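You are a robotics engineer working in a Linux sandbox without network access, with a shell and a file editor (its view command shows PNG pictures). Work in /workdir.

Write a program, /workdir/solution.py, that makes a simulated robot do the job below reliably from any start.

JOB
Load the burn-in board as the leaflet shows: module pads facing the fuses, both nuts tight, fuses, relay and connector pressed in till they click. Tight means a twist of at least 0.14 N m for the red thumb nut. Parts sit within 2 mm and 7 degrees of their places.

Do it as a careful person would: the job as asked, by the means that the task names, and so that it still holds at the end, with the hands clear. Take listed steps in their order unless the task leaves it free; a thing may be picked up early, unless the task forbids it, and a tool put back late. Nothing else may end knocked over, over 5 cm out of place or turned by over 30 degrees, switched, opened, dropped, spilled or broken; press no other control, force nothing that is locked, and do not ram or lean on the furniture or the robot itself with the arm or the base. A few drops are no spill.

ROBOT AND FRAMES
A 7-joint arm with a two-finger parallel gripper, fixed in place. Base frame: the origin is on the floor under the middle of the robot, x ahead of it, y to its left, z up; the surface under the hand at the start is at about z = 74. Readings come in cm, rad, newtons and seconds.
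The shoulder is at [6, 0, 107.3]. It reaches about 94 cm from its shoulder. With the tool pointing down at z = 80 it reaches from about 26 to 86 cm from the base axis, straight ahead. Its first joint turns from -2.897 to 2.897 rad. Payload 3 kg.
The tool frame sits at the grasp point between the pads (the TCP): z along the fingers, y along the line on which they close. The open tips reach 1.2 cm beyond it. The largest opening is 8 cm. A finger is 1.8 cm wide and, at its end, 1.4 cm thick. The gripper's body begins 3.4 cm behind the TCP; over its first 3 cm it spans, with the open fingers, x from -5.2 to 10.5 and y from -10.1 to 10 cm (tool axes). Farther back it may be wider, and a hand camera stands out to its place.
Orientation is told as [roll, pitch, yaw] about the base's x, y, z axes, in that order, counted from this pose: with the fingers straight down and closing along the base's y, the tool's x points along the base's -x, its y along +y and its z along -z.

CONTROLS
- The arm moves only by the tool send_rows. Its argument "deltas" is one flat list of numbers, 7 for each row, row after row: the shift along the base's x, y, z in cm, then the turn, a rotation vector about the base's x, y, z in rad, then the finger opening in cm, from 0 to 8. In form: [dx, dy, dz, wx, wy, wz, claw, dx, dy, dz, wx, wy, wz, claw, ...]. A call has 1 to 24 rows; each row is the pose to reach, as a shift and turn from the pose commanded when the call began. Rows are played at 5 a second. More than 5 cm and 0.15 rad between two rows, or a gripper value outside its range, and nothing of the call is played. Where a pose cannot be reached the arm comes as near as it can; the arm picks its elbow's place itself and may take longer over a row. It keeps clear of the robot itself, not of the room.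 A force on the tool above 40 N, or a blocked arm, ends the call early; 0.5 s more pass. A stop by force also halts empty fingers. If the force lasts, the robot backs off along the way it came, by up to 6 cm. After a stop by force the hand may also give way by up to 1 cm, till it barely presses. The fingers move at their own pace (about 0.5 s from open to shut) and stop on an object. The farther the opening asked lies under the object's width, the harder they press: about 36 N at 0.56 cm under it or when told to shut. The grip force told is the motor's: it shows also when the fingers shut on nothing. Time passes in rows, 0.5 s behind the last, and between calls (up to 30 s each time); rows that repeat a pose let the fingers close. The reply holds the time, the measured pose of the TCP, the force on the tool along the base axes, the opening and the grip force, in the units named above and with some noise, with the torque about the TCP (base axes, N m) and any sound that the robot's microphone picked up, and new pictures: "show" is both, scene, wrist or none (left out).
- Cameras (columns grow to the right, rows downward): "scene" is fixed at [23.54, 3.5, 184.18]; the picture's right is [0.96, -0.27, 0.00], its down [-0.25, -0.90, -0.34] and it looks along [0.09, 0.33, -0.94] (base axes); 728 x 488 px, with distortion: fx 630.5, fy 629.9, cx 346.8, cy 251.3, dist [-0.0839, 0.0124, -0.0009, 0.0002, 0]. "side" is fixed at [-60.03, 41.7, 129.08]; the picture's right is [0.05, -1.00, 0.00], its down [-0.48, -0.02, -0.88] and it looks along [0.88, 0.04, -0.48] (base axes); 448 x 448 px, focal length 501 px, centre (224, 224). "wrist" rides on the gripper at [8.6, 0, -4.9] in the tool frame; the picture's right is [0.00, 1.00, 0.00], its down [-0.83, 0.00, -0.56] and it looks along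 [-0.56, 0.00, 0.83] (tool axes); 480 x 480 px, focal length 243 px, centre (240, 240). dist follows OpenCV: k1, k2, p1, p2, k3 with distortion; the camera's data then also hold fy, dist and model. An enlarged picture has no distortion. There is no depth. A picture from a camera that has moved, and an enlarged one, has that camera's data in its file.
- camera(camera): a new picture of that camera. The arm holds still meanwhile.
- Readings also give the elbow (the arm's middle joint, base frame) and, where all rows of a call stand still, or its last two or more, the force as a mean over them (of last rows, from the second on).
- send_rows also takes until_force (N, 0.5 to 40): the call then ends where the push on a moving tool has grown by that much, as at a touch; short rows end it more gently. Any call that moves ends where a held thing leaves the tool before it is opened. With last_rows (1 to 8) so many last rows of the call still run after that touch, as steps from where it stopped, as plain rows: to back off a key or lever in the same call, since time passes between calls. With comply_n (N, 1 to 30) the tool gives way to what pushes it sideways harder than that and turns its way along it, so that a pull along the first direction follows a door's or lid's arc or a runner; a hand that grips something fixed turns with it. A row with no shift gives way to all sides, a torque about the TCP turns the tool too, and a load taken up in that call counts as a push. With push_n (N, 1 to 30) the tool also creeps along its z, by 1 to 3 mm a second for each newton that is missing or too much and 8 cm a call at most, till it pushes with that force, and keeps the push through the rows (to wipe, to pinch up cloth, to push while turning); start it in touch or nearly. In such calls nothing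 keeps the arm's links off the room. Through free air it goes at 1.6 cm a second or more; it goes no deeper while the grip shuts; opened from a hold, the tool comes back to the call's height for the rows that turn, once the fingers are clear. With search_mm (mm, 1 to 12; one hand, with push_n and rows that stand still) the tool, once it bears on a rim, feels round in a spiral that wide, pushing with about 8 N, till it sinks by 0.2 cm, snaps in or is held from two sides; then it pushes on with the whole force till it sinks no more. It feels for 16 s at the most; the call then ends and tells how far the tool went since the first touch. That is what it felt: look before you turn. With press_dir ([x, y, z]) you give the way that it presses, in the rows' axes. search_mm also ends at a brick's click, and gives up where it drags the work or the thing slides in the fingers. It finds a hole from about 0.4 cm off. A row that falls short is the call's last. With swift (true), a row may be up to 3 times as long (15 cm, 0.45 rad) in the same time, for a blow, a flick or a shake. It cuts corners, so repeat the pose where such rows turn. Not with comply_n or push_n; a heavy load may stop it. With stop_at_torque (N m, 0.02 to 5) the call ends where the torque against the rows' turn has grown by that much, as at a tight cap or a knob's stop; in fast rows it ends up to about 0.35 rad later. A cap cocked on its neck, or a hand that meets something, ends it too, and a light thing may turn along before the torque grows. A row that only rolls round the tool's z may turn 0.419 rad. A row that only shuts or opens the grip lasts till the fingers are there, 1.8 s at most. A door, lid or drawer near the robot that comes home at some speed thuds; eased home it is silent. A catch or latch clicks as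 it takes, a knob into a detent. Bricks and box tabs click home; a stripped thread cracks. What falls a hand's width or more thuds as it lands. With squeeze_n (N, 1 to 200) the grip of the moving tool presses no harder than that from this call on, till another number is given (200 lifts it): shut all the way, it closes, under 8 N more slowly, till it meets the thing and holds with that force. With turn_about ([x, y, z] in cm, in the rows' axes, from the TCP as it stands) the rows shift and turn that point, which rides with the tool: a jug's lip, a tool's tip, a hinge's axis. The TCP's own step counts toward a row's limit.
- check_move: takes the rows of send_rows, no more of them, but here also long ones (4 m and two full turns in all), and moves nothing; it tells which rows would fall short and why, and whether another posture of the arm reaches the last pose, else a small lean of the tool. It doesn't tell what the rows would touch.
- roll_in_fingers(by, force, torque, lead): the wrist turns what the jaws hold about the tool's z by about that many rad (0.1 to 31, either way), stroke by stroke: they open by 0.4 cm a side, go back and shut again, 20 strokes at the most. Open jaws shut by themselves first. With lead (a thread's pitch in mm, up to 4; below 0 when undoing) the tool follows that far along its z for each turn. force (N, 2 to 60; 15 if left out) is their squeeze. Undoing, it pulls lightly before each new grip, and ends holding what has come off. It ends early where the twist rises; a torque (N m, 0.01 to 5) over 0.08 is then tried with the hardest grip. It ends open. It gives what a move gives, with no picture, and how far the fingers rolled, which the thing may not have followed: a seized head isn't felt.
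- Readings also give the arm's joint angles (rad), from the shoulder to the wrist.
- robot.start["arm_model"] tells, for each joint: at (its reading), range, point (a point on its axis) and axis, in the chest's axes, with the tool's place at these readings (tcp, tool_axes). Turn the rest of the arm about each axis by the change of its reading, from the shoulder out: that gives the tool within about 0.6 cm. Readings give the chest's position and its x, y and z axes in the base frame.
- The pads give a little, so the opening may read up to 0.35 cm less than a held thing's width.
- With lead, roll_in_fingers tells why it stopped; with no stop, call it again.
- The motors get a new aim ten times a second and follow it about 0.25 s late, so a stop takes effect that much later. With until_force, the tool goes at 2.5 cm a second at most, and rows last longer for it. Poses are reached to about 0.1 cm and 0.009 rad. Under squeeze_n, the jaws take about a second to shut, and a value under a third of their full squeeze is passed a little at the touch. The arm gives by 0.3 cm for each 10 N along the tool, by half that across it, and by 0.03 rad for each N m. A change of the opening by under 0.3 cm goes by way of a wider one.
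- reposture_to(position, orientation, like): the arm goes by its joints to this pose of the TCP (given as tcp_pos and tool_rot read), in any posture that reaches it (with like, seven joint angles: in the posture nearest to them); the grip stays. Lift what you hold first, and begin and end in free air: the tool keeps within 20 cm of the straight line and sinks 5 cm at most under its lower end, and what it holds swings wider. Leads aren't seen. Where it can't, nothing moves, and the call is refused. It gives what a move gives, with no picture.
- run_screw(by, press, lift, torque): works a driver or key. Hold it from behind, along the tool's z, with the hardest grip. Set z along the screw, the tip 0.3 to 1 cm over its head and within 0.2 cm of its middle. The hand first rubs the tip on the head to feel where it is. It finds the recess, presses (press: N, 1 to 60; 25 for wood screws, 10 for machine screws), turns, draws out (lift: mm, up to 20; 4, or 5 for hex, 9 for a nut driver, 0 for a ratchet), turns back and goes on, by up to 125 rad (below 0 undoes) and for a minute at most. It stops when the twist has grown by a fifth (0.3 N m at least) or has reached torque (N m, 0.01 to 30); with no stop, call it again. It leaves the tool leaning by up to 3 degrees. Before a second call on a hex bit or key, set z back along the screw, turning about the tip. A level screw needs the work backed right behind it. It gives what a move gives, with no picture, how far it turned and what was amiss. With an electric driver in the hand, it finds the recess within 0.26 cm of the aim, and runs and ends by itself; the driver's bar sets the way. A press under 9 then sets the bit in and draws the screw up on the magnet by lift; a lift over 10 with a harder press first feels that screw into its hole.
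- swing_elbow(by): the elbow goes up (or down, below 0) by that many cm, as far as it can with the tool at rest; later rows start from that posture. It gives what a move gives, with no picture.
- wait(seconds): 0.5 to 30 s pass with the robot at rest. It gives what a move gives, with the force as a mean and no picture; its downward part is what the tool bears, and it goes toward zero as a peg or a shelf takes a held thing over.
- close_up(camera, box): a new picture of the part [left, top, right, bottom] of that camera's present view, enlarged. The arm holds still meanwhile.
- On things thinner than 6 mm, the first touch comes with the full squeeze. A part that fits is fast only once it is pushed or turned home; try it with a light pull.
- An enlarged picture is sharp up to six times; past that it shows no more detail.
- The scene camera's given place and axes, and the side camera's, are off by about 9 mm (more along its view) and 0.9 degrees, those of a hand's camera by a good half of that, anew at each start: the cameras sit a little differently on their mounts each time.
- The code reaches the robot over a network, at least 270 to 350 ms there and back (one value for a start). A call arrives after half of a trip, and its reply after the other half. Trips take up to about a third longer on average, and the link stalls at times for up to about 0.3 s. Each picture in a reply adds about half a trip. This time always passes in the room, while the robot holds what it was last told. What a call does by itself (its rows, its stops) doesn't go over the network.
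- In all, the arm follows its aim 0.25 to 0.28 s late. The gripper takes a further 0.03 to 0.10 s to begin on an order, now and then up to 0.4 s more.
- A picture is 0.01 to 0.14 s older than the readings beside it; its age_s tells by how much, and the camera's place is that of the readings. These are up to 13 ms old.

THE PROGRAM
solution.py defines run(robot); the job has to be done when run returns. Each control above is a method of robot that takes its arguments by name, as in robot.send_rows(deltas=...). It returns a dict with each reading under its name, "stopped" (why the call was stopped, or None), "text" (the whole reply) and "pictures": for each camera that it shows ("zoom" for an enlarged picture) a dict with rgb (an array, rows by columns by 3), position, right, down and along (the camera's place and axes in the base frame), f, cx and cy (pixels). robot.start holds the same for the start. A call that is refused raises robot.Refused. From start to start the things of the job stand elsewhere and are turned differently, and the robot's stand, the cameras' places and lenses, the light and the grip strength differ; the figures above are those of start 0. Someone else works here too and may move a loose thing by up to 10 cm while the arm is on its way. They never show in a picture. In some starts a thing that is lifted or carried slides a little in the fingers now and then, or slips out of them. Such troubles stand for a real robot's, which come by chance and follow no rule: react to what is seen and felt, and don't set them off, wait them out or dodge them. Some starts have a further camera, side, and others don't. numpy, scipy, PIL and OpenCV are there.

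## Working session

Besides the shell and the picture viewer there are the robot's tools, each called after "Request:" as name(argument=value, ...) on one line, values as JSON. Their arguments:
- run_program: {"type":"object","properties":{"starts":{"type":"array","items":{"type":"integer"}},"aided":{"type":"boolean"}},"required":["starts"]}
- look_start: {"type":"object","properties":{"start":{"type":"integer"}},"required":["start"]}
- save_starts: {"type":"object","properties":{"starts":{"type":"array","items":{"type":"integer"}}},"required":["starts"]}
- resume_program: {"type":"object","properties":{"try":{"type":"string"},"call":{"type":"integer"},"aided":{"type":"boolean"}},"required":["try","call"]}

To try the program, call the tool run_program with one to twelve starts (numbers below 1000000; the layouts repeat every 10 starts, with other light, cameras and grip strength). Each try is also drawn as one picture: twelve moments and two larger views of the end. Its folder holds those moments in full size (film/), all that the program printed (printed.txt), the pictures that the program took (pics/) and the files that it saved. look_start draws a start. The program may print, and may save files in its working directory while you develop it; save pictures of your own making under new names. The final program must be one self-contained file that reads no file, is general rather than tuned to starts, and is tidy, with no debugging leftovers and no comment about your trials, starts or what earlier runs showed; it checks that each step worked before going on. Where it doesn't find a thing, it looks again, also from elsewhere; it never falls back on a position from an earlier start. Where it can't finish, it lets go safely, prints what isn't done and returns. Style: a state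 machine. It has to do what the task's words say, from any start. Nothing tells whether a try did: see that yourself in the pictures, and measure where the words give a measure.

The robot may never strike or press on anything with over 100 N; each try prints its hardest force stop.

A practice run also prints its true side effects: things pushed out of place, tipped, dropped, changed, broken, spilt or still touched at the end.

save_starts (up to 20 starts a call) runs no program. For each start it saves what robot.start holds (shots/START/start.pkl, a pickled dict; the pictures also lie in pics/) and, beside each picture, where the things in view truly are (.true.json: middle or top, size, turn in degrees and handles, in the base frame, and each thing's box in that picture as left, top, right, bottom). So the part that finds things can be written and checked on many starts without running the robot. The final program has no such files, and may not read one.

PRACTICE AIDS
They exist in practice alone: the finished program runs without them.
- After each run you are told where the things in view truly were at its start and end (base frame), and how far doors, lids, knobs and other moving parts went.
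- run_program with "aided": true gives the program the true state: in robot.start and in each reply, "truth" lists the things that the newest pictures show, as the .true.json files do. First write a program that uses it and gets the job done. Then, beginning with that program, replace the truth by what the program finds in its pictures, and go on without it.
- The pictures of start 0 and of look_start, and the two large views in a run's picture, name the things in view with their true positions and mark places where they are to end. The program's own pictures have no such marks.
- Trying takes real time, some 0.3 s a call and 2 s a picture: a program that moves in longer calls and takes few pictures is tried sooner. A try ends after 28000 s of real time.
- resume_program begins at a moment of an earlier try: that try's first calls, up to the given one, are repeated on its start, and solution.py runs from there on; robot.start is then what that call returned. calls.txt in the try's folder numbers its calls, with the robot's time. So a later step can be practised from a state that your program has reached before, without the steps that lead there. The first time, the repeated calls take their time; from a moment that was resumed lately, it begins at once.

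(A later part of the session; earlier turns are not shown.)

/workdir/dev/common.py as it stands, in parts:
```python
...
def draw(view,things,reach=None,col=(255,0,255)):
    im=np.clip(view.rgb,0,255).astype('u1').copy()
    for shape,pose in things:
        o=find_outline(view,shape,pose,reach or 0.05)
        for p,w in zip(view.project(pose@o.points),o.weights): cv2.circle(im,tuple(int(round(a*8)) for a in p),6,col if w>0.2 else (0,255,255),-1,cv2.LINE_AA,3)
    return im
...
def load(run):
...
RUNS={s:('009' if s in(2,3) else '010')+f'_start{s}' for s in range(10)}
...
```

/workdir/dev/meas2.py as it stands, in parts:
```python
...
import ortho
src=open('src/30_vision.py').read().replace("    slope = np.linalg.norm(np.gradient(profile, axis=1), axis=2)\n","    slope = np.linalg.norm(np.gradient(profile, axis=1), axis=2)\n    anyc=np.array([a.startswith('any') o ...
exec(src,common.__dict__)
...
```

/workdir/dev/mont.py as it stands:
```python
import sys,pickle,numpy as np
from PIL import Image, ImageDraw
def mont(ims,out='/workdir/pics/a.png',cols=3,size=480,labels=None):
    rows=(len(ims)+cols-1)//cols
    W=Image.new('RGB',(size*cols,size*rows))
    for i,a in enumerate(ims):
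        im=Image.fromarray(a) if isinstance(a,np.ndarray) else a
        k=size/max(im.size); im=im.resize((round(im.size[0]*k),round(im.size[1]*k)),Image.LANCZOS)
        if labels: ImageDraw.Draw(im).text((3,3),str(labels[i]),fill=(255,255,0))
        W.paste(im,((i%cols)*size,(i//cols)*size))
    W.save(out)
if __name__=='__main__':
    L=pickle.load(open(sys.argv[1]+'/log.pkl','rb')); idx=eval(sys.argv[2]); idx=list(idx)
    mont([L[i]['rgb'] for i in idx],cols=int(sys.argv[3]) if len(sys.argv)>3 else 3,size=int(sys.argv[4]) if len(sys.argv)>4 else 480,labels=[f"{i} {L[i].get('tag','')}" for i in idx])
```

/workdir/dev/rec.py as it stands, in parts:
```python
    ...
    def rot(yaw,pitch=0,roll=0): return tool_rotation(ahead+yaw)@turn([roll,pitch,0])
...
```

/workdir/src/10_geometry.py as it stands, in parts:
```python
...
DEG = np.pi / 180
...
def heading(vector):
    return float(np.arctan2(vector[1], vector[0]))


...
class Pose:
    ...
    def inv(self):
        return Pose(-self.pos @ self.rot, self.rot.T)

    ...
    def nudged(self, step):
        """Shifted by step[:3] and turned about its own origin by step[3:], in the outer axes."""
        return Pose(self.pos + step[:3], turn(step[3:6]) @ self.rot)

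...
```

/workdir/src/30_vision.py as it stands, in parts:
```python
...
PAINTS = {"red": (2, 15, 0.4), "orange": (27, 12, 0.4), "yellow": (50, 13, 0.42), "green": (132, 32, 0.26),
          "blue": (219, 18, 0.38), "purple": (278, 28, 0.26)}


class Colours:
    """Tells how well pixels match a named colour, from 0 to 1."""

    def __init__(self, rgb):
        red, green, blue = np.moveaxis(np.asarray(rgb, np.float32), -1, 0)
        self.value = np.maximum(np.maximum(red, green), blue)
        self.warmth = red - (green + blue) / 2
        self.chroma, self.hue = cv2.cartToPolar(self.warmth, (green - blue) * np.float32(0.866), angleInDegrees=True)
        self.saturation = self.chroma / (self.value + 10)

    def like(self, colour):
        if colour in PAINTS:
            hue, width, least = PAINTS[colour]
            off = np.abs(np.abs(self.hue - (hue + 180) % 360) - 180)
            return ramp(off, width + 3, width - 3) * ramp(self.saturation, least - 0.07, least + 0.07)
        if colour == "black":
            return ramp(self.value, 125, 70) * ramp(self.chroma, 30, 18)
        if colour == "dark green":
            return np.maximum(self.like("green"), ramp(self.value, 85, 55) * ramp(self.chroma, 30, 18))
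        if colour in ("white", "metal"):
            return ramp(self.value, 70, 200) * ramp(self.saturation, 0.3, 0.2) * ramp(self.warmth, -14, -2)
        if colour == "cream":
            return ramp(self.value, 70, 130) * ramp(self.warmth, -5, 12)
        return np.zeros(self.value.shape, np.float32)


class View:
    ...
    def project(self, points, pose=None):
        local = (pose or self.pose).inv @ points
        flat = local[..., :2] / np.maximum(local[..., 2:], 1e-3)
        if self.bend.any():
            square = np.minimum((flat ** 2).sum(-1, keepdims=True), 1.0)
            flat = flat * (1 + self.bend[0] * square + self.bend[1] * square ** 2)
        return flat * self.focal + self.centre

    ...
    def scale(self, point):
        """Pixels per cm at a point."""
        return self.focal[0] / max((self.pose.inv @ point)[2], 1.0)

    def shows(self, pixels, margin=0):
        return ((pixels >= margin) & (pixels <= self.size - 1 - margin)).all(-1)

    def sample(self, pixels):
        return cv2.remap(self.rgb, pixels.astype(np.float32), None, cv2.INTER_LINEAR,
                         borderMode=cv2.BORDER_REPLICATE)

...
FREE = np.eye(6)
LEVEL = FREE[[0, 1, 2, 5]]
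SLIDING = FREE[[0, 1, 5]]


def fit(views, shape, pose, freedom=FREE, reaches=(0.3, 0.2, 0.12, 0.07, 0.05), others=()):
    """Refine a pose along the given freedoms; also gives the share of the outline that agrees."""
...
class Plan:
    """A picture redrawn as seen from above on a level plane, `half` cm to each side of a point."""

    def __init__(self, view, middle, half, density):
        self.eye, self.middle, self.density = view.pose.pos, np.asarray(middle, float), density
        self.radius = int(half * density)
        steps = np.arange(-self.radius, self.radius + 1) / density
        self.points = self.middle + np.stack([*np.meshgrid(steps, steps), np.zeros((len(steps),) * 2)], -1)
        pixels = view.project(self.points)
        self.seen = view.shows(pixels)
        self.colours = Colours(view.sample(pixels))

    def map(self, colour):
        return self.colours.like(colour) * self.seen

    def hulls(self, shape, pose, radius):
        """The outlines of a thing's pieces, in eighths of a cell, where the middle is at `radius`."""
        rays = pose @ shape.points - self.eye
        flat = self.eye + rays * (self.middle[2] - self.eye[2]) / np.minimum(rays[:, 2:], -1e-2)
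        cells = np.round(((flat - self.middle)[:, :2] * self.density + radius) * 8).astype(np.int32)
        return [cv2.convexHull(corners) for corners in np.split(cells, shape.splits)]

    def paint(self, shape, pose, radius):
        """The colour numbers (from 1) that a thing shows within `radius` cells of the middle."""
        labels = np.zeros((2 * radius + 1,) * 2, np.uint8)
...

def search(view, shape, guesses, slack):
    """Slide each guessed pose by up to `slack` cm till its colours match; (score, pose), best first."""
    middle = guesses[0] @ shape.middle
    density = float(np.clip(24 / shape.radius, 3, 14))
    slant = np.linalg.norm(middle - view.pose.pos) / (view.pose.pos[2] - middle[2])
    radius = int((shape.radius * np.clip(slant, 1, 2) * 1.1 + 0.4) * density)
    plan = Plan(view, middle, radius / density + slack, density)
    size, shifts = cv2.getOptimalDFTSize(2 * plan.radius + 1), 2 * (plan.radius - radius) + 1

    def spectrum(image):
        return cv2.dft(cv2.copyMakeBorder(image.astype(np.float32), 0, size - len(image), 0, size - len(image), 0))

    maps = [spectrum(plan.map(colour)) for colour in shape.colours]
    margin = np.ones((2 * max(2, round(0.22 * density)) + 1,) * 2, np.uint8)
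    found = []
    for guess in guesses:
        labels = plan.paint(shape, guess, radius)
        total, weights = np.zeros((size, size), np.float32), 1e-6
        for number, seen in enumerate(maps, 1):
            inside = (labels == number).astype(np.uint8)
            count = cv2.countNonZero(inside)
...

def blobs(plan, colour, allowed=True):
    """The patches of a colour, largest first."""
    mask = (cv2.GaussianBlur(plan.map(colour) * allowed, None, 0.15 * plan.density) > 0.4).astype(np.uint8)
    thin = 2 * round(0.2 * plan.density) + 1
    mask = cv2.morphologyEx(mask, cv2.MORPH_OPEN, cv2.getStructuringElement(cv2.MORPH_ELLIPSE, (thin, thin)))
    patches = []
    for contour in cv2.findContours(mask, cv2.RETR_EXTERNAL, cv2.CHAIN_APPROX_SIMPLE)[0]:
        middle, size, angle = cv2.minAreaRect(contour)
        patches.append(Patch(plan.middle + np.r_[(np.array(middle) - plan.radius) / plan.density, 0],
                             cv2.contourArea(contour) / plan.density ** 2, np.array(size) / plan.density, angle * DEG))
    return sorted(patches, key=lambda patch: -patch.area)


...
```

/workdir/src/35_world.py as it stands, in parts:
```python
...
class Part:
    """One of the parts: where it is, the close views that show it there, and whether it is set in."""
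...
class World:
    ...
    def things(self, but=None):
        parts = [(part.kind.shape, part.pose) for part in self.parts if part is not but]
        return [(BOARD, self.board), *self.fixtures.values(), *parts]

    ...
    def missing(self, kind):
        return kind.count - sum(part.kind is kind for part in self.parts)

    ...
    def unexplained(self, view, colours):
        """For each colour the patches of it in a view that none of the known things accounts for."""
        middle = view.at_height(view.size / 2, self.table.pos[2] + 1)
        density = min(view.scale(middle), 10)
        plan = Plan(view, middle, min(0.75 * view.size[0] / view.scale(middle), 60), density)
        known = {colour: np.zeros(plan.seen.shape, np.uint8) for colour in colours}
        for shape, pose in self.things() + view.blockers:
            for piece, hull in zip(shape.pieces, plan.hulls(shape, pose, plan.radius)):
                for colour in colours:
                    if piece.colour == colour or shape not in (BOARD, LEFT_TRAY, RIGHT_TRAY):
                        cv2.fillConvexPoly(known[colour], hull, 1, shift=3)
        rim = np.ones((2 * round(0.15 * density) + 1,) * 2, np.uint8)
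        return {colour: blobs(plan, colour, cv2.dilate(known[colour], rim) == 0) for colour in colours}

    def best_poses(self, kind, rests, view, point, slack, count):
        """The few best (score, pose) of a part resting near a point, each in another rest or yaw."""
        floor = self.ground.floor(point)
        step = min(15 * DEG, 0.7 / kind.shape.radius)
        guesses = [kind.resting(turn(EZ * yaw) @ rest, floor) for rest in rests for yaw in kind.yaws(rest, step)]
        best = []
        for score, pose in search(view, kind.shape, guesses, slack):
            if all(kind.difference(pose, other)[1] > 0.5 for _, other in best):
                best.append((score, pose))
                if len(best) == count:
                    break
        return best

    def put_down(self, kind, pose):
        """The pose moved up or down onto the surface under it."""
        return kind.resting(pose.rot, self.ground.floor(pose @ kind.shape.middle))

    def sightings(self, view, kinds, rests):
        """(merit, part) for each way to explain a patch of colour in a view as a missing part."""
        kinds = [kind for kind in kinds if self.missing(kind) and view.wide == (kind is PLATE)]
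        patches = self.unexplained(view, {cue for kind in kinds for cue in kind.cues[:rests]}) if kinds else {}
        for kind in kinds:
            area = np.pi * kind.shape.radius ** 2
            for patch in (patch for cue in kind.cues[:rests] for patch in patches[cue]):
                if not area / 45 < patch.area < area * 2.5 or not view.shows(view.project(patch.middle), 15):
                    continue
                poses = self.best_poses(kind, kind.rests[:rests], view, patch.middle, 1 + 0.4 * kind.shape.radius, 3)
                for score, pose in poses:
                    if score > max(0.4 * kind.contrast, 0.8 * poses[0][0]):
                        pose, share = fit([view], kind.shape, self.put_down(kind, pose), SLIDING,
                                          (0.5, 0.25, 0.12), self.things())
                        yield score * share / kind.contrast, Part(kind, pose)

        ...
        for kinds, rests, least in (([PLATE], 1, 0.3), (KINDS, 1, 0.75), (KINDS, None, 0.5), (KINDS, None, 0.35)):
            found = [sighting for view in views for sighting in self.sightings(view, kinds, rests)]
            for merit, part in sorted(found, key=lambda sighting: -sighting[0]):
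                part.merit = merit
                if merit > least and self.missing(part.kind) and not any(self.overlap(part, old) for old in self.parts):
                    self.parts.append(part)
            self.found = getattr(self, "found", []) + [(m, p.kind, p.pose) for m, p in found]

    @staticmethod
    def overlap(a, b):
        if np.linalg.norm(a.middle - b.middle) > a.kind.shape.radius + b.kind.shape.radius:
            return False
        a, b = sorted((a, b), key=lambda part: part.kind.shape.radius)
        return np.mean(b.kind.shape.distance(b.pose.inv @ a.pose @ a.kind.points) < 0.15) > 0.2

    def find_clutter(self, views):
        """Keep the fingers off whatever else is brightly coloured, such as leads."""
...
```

```bash
cd /workdir; python3 - <<'EOF'
s=open('src/30_vision.py').read()
s=s.replace('''class Colours:''','''ALIKE = {"dark green": ("green", "black"), "black": ("dark green",), "white": ("metal", "cream"), "metal": ("white",)}


class Colours:''').replace('"purple": (278, 28, 0.26)}\n\n\nALIKE','"purple": (278, 28, 0.26)}\nALIKE')
s=s.replace('''    """A picture redrawn as seen from above on a level plane, `half` cm to each side of a point."""

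    def __init__(self, view, middle, half, density):''','''    """A picture redrawn as seen from above on a level plane, `half` cm to each side of a point.

    The colours that the `known` things account for are left out of its maps.
    """

    def __init__(self, view, middle, half, density, known=()):''')
s=s.replace('''        self.colours = Colours(view.sample(pixels))

    def map(self, colour):
        return self.colours.like(colour) * self.seen
''','''        self.colours = Colours(view.sample(pixels))
        self.taken = [(None if shape is LEAFLET else piece.colour, hull) for shape, pose in known
                      if np.linalg.norm((pose @ shape.middle - self.middle)[:2]) < 1.5 * half + shape.radius + 4
                      for piece, hull in zip(shape.pieces, self.hulls(shape, pose, self.radius))]
        self.taken += [(None, hull) for thing in view.blockers for hull in self.hulls(*thing, self.radius)]

    def map(self, colour):
        taken = np.zeros(self.seen.shape, np.uint8)
        for own, hull in self.taken:
            if own in (None, colour, *ALIKE.get(colour, ())):
                cv2.fillConvexPoly(taken, hull, 1, shift=3)
        taken = cv2.dilate(taken, np.ones((2 * round(0.12 * self.density) + 1,) * 2, np.uint8))
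        return self.colours.like(colour) * (self.seen & (taken == 0))
''')
s=s.replace("def search(view, shape, guesses, slack):","def search(view, shape, guesses, slack, known=()):").replace("plan = Plan(view, middle, radius / density + slack, density)","plan = Plan(view, middle, radius / density + slack, density, known)")
s=s.replace("def blobs(plan, colour, allowed=True):","def blobs(plan, colour):").replace("plan.map(colour) * allowed","plan.map(colour)")
s=s.replace("SLIDING = FREE[[0, 1, 5]]\n","SLIDING = FREE[[0, 1, 5]]\nROCKING = FREE[[0, 1, 3, 4, 5]]\n")
open('src/30_vision.py','w').write(s)
s=open('src/35_world.py').read()
a=s.index("        density = min(view.scale(middle), 10)"); b=s.index("    def best_poses(")
s=s[:a]+'''        scale = view.scale(middle)
        plan = Plan(view, middle, min(0.7 * view.size[0] / scale, 60), min(scale, 10), self.things())
        return {colour: blobs(plan, colour) for colour in colours}

'''+s[b:]
s=s.replace("def best_poses(self, kind, rests, view, point, slack, count):","def best_poses(self, kind, rests, view, point, slack, count, known):").replace("search(view, kind.shape, guesses, slack):","search(view, kind.shape, guesses, slack, known):")
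a=s.index("    def sightings("); b=s.index("    @staticmethod")
s=s[:a]+'''    def sightings(self, view, kinds, rests, freedom):
        """(merit, part) for each way to explain a patch of colour in a view as a missing part."""
        kinds = [kind for kind in kinds if self.missing(kind) and view.wide == (kind is PLATE)]
        patches = self.unexplained(view, {cue for kind in kinds for cue in kind.cues}) if kinds else {}
        known = self.things()
        for kind in kinds:
            radius, tried = kind.shape.radius, []
            for patch in (patch for cue in kind.cues for patch in patches[cue]):
                if not (radius ** 2 / 14 < patch.area < 8 * radius ** 2 and view.shows(view.project(patch.middle), 15)
                        and all(np.linalg.norm(patch.middle - other) > 0.6 * radius for other in tried)):
                    continue
                tried.append(patch.middle)
                poses = self.best_poses(kind, kind.rests[:rests], view, patch.middle, 0.8 + 0.5 * radius, 3, known)
                for score, pose in poses:
                    if score > max(0.5 * kind.contrast, 0.8 * poses[0][0]):
                        pose, share = fit([view], kind.shape, self.put_down(kind, pose), freedom,
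                                          (0.5, 0.25, 0.12), known)
                        yield score * share / kind.contrast, Part(kind, pose)

    def find_parts(self, views):
        """Add the missing parts that the views show: first those that plainly rest as usual."""
        for kinds, rests, freedom, least in (([PLATE], 1, FREE, 0.3), (KINDS, 1, SLIDING, 0.62),
                                             (KINDS, None, SLIDING, 0.5), (KINDS, None, ROCKING, 0.35)):
            found = [sighting for view in views for sighting in self.sightings(view, kinds, rests, freedom)]
            for merit, part in sorted(found, key=lambda sighting: -sighting[0]):
                part.merit = merit
                if merit > least and self.missing(part.kind) and not any(self.overlap(part, old) for old in self.parts):
                    if part.kind is PLATE:
                        part.pose = fit(views, PLATE.shape, part.pose, FREE, (1, 0.5, 0.25, 0.12), self.things())[0]
                    self.parts.append(part)
            self.found = getattr(self, "found", []) + [(m, p.kind, p.pose) for m, p in found]

'''+s[b:]
open('src/35_world.py','w').write(s)
EOF
cat > dev/t12.py <<'EOF'
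from common import *
ims=[]
for s in (6,8,2,4):
    V,B,M,D=load(RUNS[s]); g=B@FIXTURES[2][2]
    for v in [v for v in V if v.tag in('wide',)]:
        guesses=[g.nudged(np.r_[0,0,0,0,0,y]) for y in np.arange(-24,25,2)*DEG]; sc,p=search(v,LEAFLET,guesses,10)[0]; q=B.inv@p; print(s,sc,q.pos,heading(q.rot[:,0])/DEG)
        ims+=[draw(v,[(LEAFLET,p)]),np.dstack([Colours(v.rgb).like('cream')*255]*3).astype('u1')]
mont(ims,cols=8,size=240)
EOF
python3 dev/t12.py
```

```text
6 0.2984885573387146 [-5.992 27.008 -0.87 ] 24.0
6 0.2764166593551636 [14.006 24.326 -0.87 ] -2.0
8 0.22912625968456268 [-10.142  16.996  -0.87 ] -13.999999999999996
8 0.241545170545578 [ 0.229 17.47  -0.87 ] 7.999999999999998
2 0.20401135087013245 [-1.657 17.94  -0.87 ] -4.000000000000009
2 0.3341262638568878 [ 6.115 29.022 -0.87 ] -18.0
4 0.2858864367008209 [-4.664 27.002 -0.87 ] 24.000000000000004
4 0.2539932429790497 [ 0.333 16.001 -0.87 ] -5.999999999999999
```

View /workdir/pics/a.png

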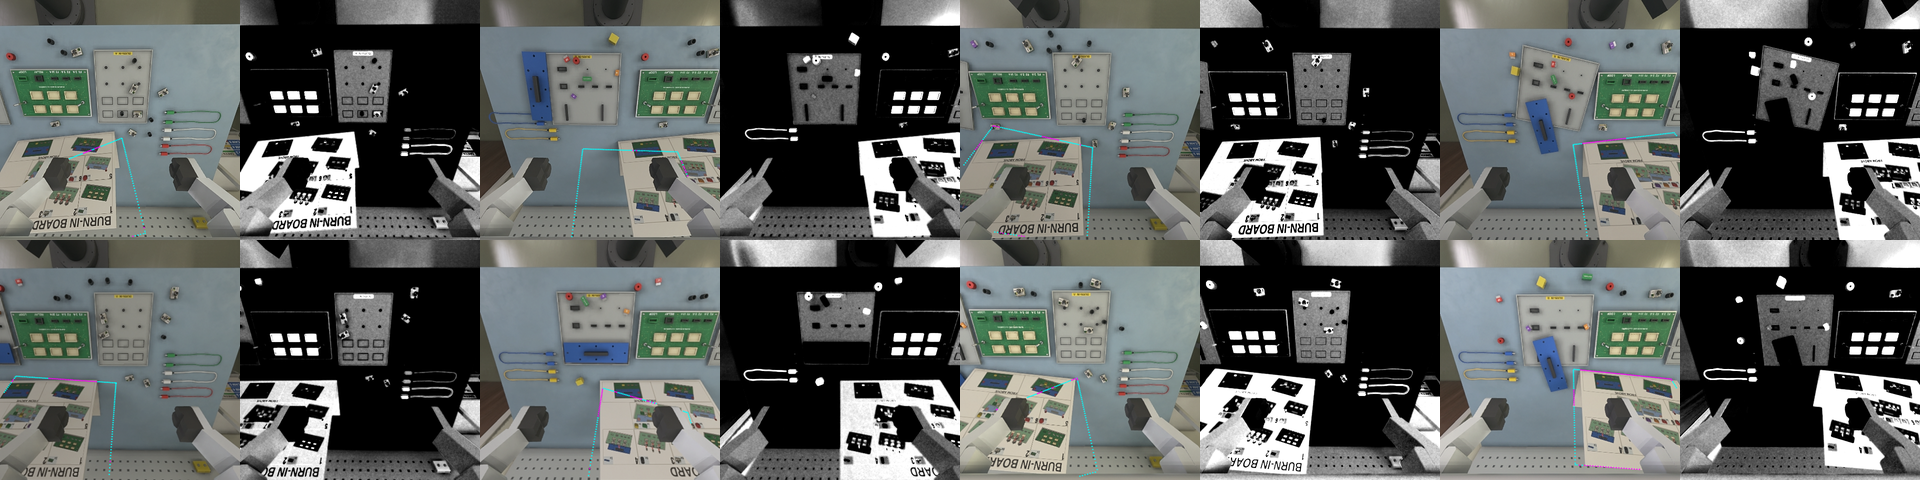

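```bash
cd /workdir; wc -l src/* dev/*.py; cat src/10_geometry.py
```

```text
  193 src/10_geometry.py
  143 src/20_models.py
  308 src/30_vision.py
  174 src/35_world.py
  172 src/40_arm.py
   46 dev/base.py
    4 dev/build.py
   58 dev/cal0.py
   76 dev/common.py
   30 dev/meas.py
   42 dev/meas2.py
   14 dev/mont.py
   14 dev/mosaic.py
   27 dev/ortho.py
   36 dev/rec.py
   25 dev/t1.py
   26 dev/t10.py
   11 dev/t11.py
    8 dev/t12.py
   16 dev/t2.py
   19 dev/t3.py
    8 dev/t4.py
   27 dev/t5.py
   17 dev/t6.py
    5 dev/t7.py
   22 dev/t8.py
   15 dev/t9.py
 1536 total
"""Load the burn-in board: modules, hoods, plate, nuts, fuses, relay and connector.

Lengths are in cm, angles in rad, forces in N.  The hand camera is calibrated on the board and
the fingers; every part is then found by fitting a small solid model to close-ups, checked in the
hand, set in by feel and checked in its place.  The job runs as a state machine (class Job).
"""
from collections import namedtuple

import cv2
import numpy as np
from scipy.optimize import least_squares
from scipy.spatial.transform import Rotation

# ------------------------------------------------------------------------------------ geometry

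EX, EY, EZ = np.eye(3)
DEG = np.pi / 180


def turn(vector):
    """The rotation matrix of a rotation vector."""
    return cv2.Rodrigues(np.asarray(vector, float))[0]


def turn_vector(rot):
    return Rotation.from_matrix(rot).as_rotvec()


def unit(vector):
    return vector / np.maximum(np.linalg.norm(vector, axis=-1, keepdims=True), 1e-9)


def angle_between(a, b):
    return float(np.arccos(np.clip(unit(a) @ unit(b), -1, 1)))


def align(a, b):
    """The smallest rotation that takes direction a to direction b."""
    return turn(unit(np.cross(a, b)) * angle_between(a, b))


def heading(vector):
    return float(np.arctan2(vector[1], vector[0]))


def ramp(value, zero, one):
    return np.clip((value - zero) / (one - zero), 0, 1)


class Pose:
    """A rigid transform; `pose @ x` takes another pose, a point or rows of points."""

    def __init__(self, pos=(0, 0, 0), rot=None):
        self.pos = np.array(pos, float)
        self.rot = np.eye(3) if rot is None else np.array(rot, float)

    def __matmul__(self, other):
        if isinstance(other, Pose):
            return Pose(self.pos + self.rot @ other.pos, self.rot @ other.rot)
        return np.asarray(other, float) @ self.rot.T + self.pos

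    @property
    def inv(self):
        return Pose(-self.pos @ self.rot, self.rot.T)

    def shifted(self, shift):
        return Pose(self.pos + shift, self.rot)

    def raised(self, height):
        return self.shifted(EZ * height)

    def nudged(self, step):
        """Shifted by step[:3] and turned about its own origin by step[3:], in the outer axes."""
        return Pose(self.pos + step[:3], turn(step[3:6]) @ self.rot)

    def step_to(self, other):
        return np.r_[other.pos - self.pos, turn_vector(other.rot @ self.rot.T)]


def flat_pose(x, y, z, yaw=0.0):
    return Pose((x, y, z), turn(EZ * yaw))


Piece = namedtuple("Piece", "colour x y half_x half_y low high round")


def box(colour, x, y, size_x, size_y, low, high):
    return Piece(colour, x, y, size_x / 2, size_y / 2, low, high, False)


def rod(colour, x, y, diameter, low, high):
    return Piece(colour, x, y, diameter / 2, diameter / 2, low, high, True)


class Shape:
    """A rigid thing made of upright boxes and rods, each of one colour."""

    SIDES = 32

    def __init__(self, *pieces):
        self.pieces = pieces
        self.colours = sorted({piece.colour for piece in pieces} - {""})
        self.corners, self.planes, edges, faces = [], [], [], []
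        for piece in pieces:
            ring = self._ring(piece)
            low = np.c_[ring, np.full(len(ring), piece.low)]
            high = np.c_[ring, np.full(len(ring), piece.high)]
            next_low, next_high = np.roll(low, -1, 0), np.roll(high, -1, 0)
            side = unit(np.cross(next_low - low, EZ))
            up = np.tile(EZ, (len(ring), 1))
            edges += [np.stack(ends, 1) for ends in ((low, next_low), (high, next_high), (low, high))]
            faces += [np.stack(pair, 1) for pair in ((side, -up), (side, up), (side, np.roll(side, 1, 0)))]
            self.corners.append(np.r_[low, high])
            self.planes.append((np.r_[side, [EZ, -EZ]], np.r_[(side * low).sum(1), piece.high, -piece.low]))
        self.edges, self.faces = np.concatenate(edges), np.concatenate(faces)
        self.points = np.concatenate(self.corners)
        self.splits = np.cumsum([len(corners) for corners in self.corners])[:-1]
        self.middle = (self.points.min(0) + self.points.max(0)) / 2
        self.radius = np.linalg.norm(self.points - self.middle, axis=1).max()
        self.centres = np.array([corners.mean(0) for corners in self.corners])
        self.radii = np.array([np.linalg.norm(corners[0] - corners.mean(0)) for corners in self.corners])

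    def _ring(self, piece):
        if piece.round:
            around = np.arange(self.SIDES) * 2 * np.pi / self.SIDES
            ring = np.c_[np.cos(around), np.sin(around)]
        else:
            ring = np.array([(1, -1), (1, 1), (-1, 1), (-1, -1)])
        return ring * (piece.half_x, piece.half_y) + (piece.x, piece.y)

    def contour(self, eye, spacing):
        """Evenly spaced (edge, fraction) samples of the pieces' outlines as seen from eye."""
        facing = np.einsum("efk,ek->ef", self.faces, eye - self.edges[:, 0]) > 0
        edges = np.flatnonzero(facing[:, 0] != facing[:, 1])
        lengths = np.linalg.norm(self.edges[edges, 1] - self.edges[edges, 0], axis=1)
        ends = np.cumsum(lengths)
        along = np.arange(spacing / 2, ends[-1], spacing)
        which = np.searchsorted(ends, along)
        return edges[which], 1 - (ends[which] - along) / lengths[which]

    def on_edges(self, edges, fractions):
        start, end = self.edges[edges, 0], self.edges[edges, 1]
        return start + (end - start) * fractions[:, None]

    def entry(self, index, origins, rays):
        """How far along each ray a piece begins; infinite where the ray misses it."""
        normals, offsets = self.planes[index]
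        slope = rays @ normals.T
        slope[np.abs(slope) < 1e-9] = 1e-9
        crossing = (offsets - origins @ normals.T) / slope
        enter = np.where(slope < 0, crossing, 0).max(-1)
        return np.where(enter < np.where(slope > 0, crossing, np.inf).min(-1), enter, np.inf)

    def cast(self, eye, rays):
        """For each ray the distance to the first piece that it meets, and that piece's colour."""
        nearest = np.full(len(rays), np.inf)
        colours = np.full(len(rays), "", object)
        offsets = self.centres - eye
        passing = (offsets ** 2).sum(1) - np.maximum(rays @ offsets.T, 0).max(0, initial=0) ** 2
        for index in np.flatnonzero(passing < self.radii ** 2):
            enter = self.entry(index, eye, rays)
            first = enter < nearest
            nearest[first], colours[first] = enter[first], self.pieces[index].colour
        return nearest, colours

    def surface(self, spacing):
        """Points all over the pieces' surfaces."""
        found = []
        for piece, centre in zip(self.pieces, self.centres):
            half = np.array([piece.half_x, piece.half_y, (piece.high - piece.low) / 2])
            steps = [np.linspace(-1, 1, int(np.ceil(2 * size / spacing)) + 1) for size in half]
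            grid = np.stack(np.meshgrid(*steps), -1).reshape(-1, 3)
            grid = grid[np.abs(grid).max(1) == 1]
            if piece.round:
                grid[:, :2] = unit(grid[:, :2]) * np.abs(grid[:, :2]).max(1, keepdims=True)
            found.append(centre + grid * half)
        return np.concatenate(found)

    def distance(self, points):
        """How far the points, in the shape's own frame, lie outside it (below 0 inside)."""
        nearest = np.full(len(points), np.inf)
        for piece in self.pieces:
            dx, dy = np.abs(points[:, 0] - piece.x), np.abs(points[:, 1] - piece.y)
            dz = np.maximum(piece.low - points[:, 2], points[:, 2] - piece.high)
            if piece.round:
                gaps = np.c_[np.hypot(dx, dy) - piece.half_x, dz]
            else:
                gaps = np.c_[dx - piece.half_x, dy - piece.half_y, dz]
            outside = np.linalg.norm(np.maximum(gaps, 0), axis=1)
            nearest = np.minimum(nearest, outside + np.minimum(gaps.max(1), 0))
        return nearest
```

```bash
cd /workdir; cat src/20_models.py
```

```text
# -------------------------------------------------------------------------------------- models
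# The board's frame lies in the middle of its top: x to the right, y away from the fuses.
# A part's frame lies in the middle of its foot, turned as the leaflet shows it on the board.

TABLE_GUESS = 74.0
BOARD_HEIGHT = 1.42
SOCKETS = [(x, y) for y in (5.4, 0.2) for x in (-6.6, -0.4, 5.8)]
STUDS = [(-10.8, 2.8), (10.8, 2.8)]
FUSE_HOLDERS = {"purple": -9.8, "orange": -5.8, "red": -1.8}
RELAY_HOLDER, LOOP_HOLDER, HOLDER_ROW = 3.6, 9.2, -5.6
STUD_TOP = 5.48
LENS = 0.35  # how far a module's lens sits off its middle

BOARD = Shape(
    box("", 0, 0, 26.8, 17.2, -BOARD_HEIGHT, -0.25),
    box("green", 0, 0, 26.18, 16.57, -0.25, 0),
    *[box("cream", x, y, 4.1, 2.92, 0, 0.69) for x, y in SOCKETS],
    *[box("black", x, HOLDER_ROW, 2.2, 0.88, 0, 0.87) for x in FUSE_HOLDERS.values()],
    box("black", RELAY_HOLDER, HOLDER_ROW, 2.65, 2.06, 0, 0.8),
    box("green", LOOP_HOLDER, HOLDER_ROW, 3.0, 1.28, 0, 0.9),
    *[rod("", x, y, 1.1, 0, 0.5) for x, y in STUDS],
    *[rod("", x, y, 0.6, 0.5, STUD_TOP) for x, y in STUDS])


def frame(colour, x, y, size_x, size_y, wall, low, high):
    """Four walls round a rectangle of the given outer size."""
    return [*(box(colour, x + side * (size_x - wall) / 2, y, wall, size_y, low, high) for side in (-1, 1)),
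            *(box(colour, x, y + side * (size_y - wall) / 2, size_x, wall, low, high) for side in (-1, 1))]


def tray(size_x, *fittings):
    return Shape(box("", 0, 0, size_x, 26, 0, 0.5), *frame("", 0, 0, size_x, 26, 0.4, 0.5, 1.0),
                 box("yellow", 0, -11.9, 6.2, 1.0, 0.5, 0.51), *fittings)


LEFT_TRAY = tray(
    19.6,
    *[wall for x in (-5.8, 0, 5.8) for y in (4.0, 9.2) for wall in frame("black", x, y, 4, 2.8, 0.18, 0.5, 0.78)],
    *[rod("black", x, y, 0.96, 0.5, 1.0) for x in (-5.8, 0, 5.8) for y in (-2.2, -7.6)])
RIGHT_TRAY = tray(
    26.2,
    *[box("black", x, -2.2, 2.14, 0.82, 0.5, 1.33) for x in (-9.2, -4.2, 0.8)],
    box("black", 7.2, -2.2, 2.5, 1.9, 0.5, 1.37), box("black", 7.2, -8, 3.1, 1.4, 0.5, 1.38),
    *[rod("black", x, -8, 0.48, 0.5, 1.0) for x in (-8, -1.6)],
    *[box("black", x, 7.7, 0.78, 6.55, 0.5, 1.4) for x in (-7, 7)])
LEAFLET = Shape(box("cream", 0, 15, 42, 30, -0.3, 0))

# What stands round the board, and about where: each is then looked for in the pictures.
FIXTURES = [("left tray", LEFT_TRAY, Pose((-25.5, -1.5, -BOARD_HEIGHT))),
            ("right tray", RIGHT_TRAY, Pose((29, -1.5, -BOARD_HEIGHT))),
            ("leaflet", LEAFLET, Pose((4, 17, 0.55 - BOARD_HEIGHT), turn(EX * 60.3 * DEG)))]

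# A block of a part that the pads can bear on: the axis they close along, the block's middle and
# size, and a cost for choosing it.
Hold = namedtuple("Hold", "axis centre size cost")


class Kind:
    """A kind of part: how it looks, how it can lie and how it can be held.

    `cues` are the colours that give it away, `downs` its directions that can point down when it
    rests (the usual one first), `symmetry` how often in a turn it looks the same, `max_lean` the
    most that the hand may lean when it sets the part in, `contrast` how well it usually stands out.
    """

    def __init__(self, name, count, shape, cues, downs, holds, symmetry, max_lean=np.pi, contrast=0.8):
        self.name, self.count, self.shape, self.cues, self.holds = name, count, shape, cues, holds
        self.max_lean, self.contrast = max_lean, contrast
        self.round = symmetry > 2
        self.spins = [Pose(rot=turn(EZ * 2 * np.pi * step / symmetry)) for step in range(symmetry)]
        flip = Pose(2 * shape.middle, turn(EX * np.pi))
        self.symmetries = self.spins + [spin @ flip for spin in self.spins if self.round]
        self.points = shape.surface(0.5)
        self.rests = [align(np.array(down, float), -EZ) if down[2] < 1 else flip.rot for down in downs]

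    def resting(self, rot, point):
        """The pose, turned as rot, that rests on a point with its middle over it."""
        middle = rot @ self.shape.middle
        return Pose(point - np.r_[middle[:2], (self.shape.points @ rot[2]).min()], rot)

    def yaws(self, rest, step):
        """The yaws that make a difference to the part in a rest."""
        upright = abs(rest[2, 2]) > 0.99
        span = 2 * np.pi / len(self.spins) if upright else np.pi if self.round else 2 * np.pi
        return [0.0] if upright and self.round else np.arange(0, span - 0.01, step)

    def difference(self, a, b):
        """How far two poses lie apart, in cm and rad, for all that can be seen of the part."""
        shift = np.linalg.norm(a @ self.shape.middle - b @ self.shape.middle)
        if self.round:
            return shift, float(np.arccos(min(abs(a.rot[:, 2] @ b.rot[:, 2]), 1)))
        return shift, min(np.linalg.norm((a @ same).step_to(b)[3:]) for same in self.symmetries)


def block(low, high, size_x, size_y, cost_x=0.0, cost_y=0.0):
    """The holds across a block; a cost of None leaves one out."""
    centre, size = EZ * (low + high) / 2, np.array([size_x, size_y, high - low])
    return [Hold(axis, centre, size, cost) for axis, cost in enumerate((cost_x, cost_y)) if cost is not None]


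ANY_FACE = [-EZ, EY, EX, EZ]


def fuse(colour):
    shape = Shape(box("metal", 0, 0, 1.43, 0.2, 0, 0.64), box(colour, 0, 0, 1.89, 0.46, 0.64, 1.88))
    lengthwise = Hold(2, EZ * 0.94, np.array([1.43, 0.4, 1.88]), 3.0)
    return Kind(f"{colour} fuse", 1, shape, [colour], [EY, EX, EZ, -EZ], [*block(0.64, 1.88, 1.89, 0.46), lengthwise], 2,
                contrast=0.6)


MODULE = Kind("module", 6, Shape(
    box("dark green", 0, 0, 3.39, 2.17, 0, 0.29), box("white", 0, 0, 3.26, 2.03, 0.29, 1.15),
    box("dark green", -1.055, -0.49, 0.97, 0.83, 1.15, 1.19), box("black", 1.43, 0.29, 0.35, 0.78, 1.15, 1.29),
    rod("black", LENS, 0, 1.6, 1.15, 1.43), rod("metal", LENS, 0, 1.6, 1.43, 1.65),
    rod("black", LENS, 0, 1.48, 1.65, 1.71), rod("black", LENS, 0, 1.0, 1.71, 2.61)),
    ["black", "dark green"], [-EZ, (0, 1, 0.08), (0, -1, 0.08), (1, 0, 0.08), (-1, 0, 0.08), (-0.7, 0, 0.7), (0.88, 0, 0.48)],
    block(0.29, 1.15, 3.26, 2.03, cost_x=0.6), 1, 30 * DEG, 0.35)
HOOD = Kind("hood", 6, Shape(rod("black", 0, 0, 1.5, 0, 1.78)),
            ["black"], [-EZ, EY], block(0, 1.78, 1.5, 0.5, cost_y=None), 12)
PLATE = Kind("plate", 1, Shape(
    box("blue", 0, 0, 24, 7.8, 0, 0.5), box("black", 0, 0, 8.9, 1.28, 0.5, 2.15),
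    *[rod("black", x, y, 0.76, 0.49, 0.501) for x in (-6.2, 0, 6.2) for y in (-2.6, 2.6)],
    *[rod("black", x, 0, 0.68, 0.49, 0.501) for x in (-10.8, 10.8)]),
    ["blue"], [-EZ], block(1.2, 2.15, 8.9, 1.28, cost_x=None), 2, 20 * DEG, 0.6)
NUT = Kind("nut", 2, Shape(rod("red", 0, 0, 2.2, 0.08, 1.32), rod("red", 0, 0, 2.02, 0, 1.4)),
           ["red"], [-EZ, EY], block(0, 1.4, 2.2, 0.5, cost_y=None), 12, 2 * DEG)
FUSES = {colour: fuse(colour) for colour in FUSE_HOLDERS}
RELAY = Kind("relay", 1, Shape(box("black", 0, 0, 1.55, 1.05, 0, 0.73), box("yellow", 0, 0, 2.54, 1.92, 0.73, 3.19)),
             ["yellow"], ANY_FACE, block(0.73, 3.19, 2.54, 1.92), 2)
CONNECTOR = Kind("connector", 1, Shape(box("green", 0, 0, 2.36, 0.63, 0, 0.85),
                                       box("green", 0, 0, 2.95, 1.36, 0.85, 2.59)),
                 ["green"], ANY_FACE, block(0.85, 2.59, 2.95, 1.36), 2)
KINDS = [PLATE, MODULE, HOOD, NUT, *FUSES.values(), RELAY, CONNECTOR]


def fingers(width):
    """The two fingers, in the tool's frame, at a given opening."""
    return Shape(*[piece for side in (-1, 1) for piece in (
        box("", 0, side * (width / 2 + 0.7), 1.8, 1.4, -0.6, 1.2),
        box("", 0, side * (width / 2 + 1.4), 2.0, 1.2, -1.6, -0.6),
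        box("", 0, side * (width / 2 + 2.0), 2.2, 1.5, -3.4, -1.6))])
```

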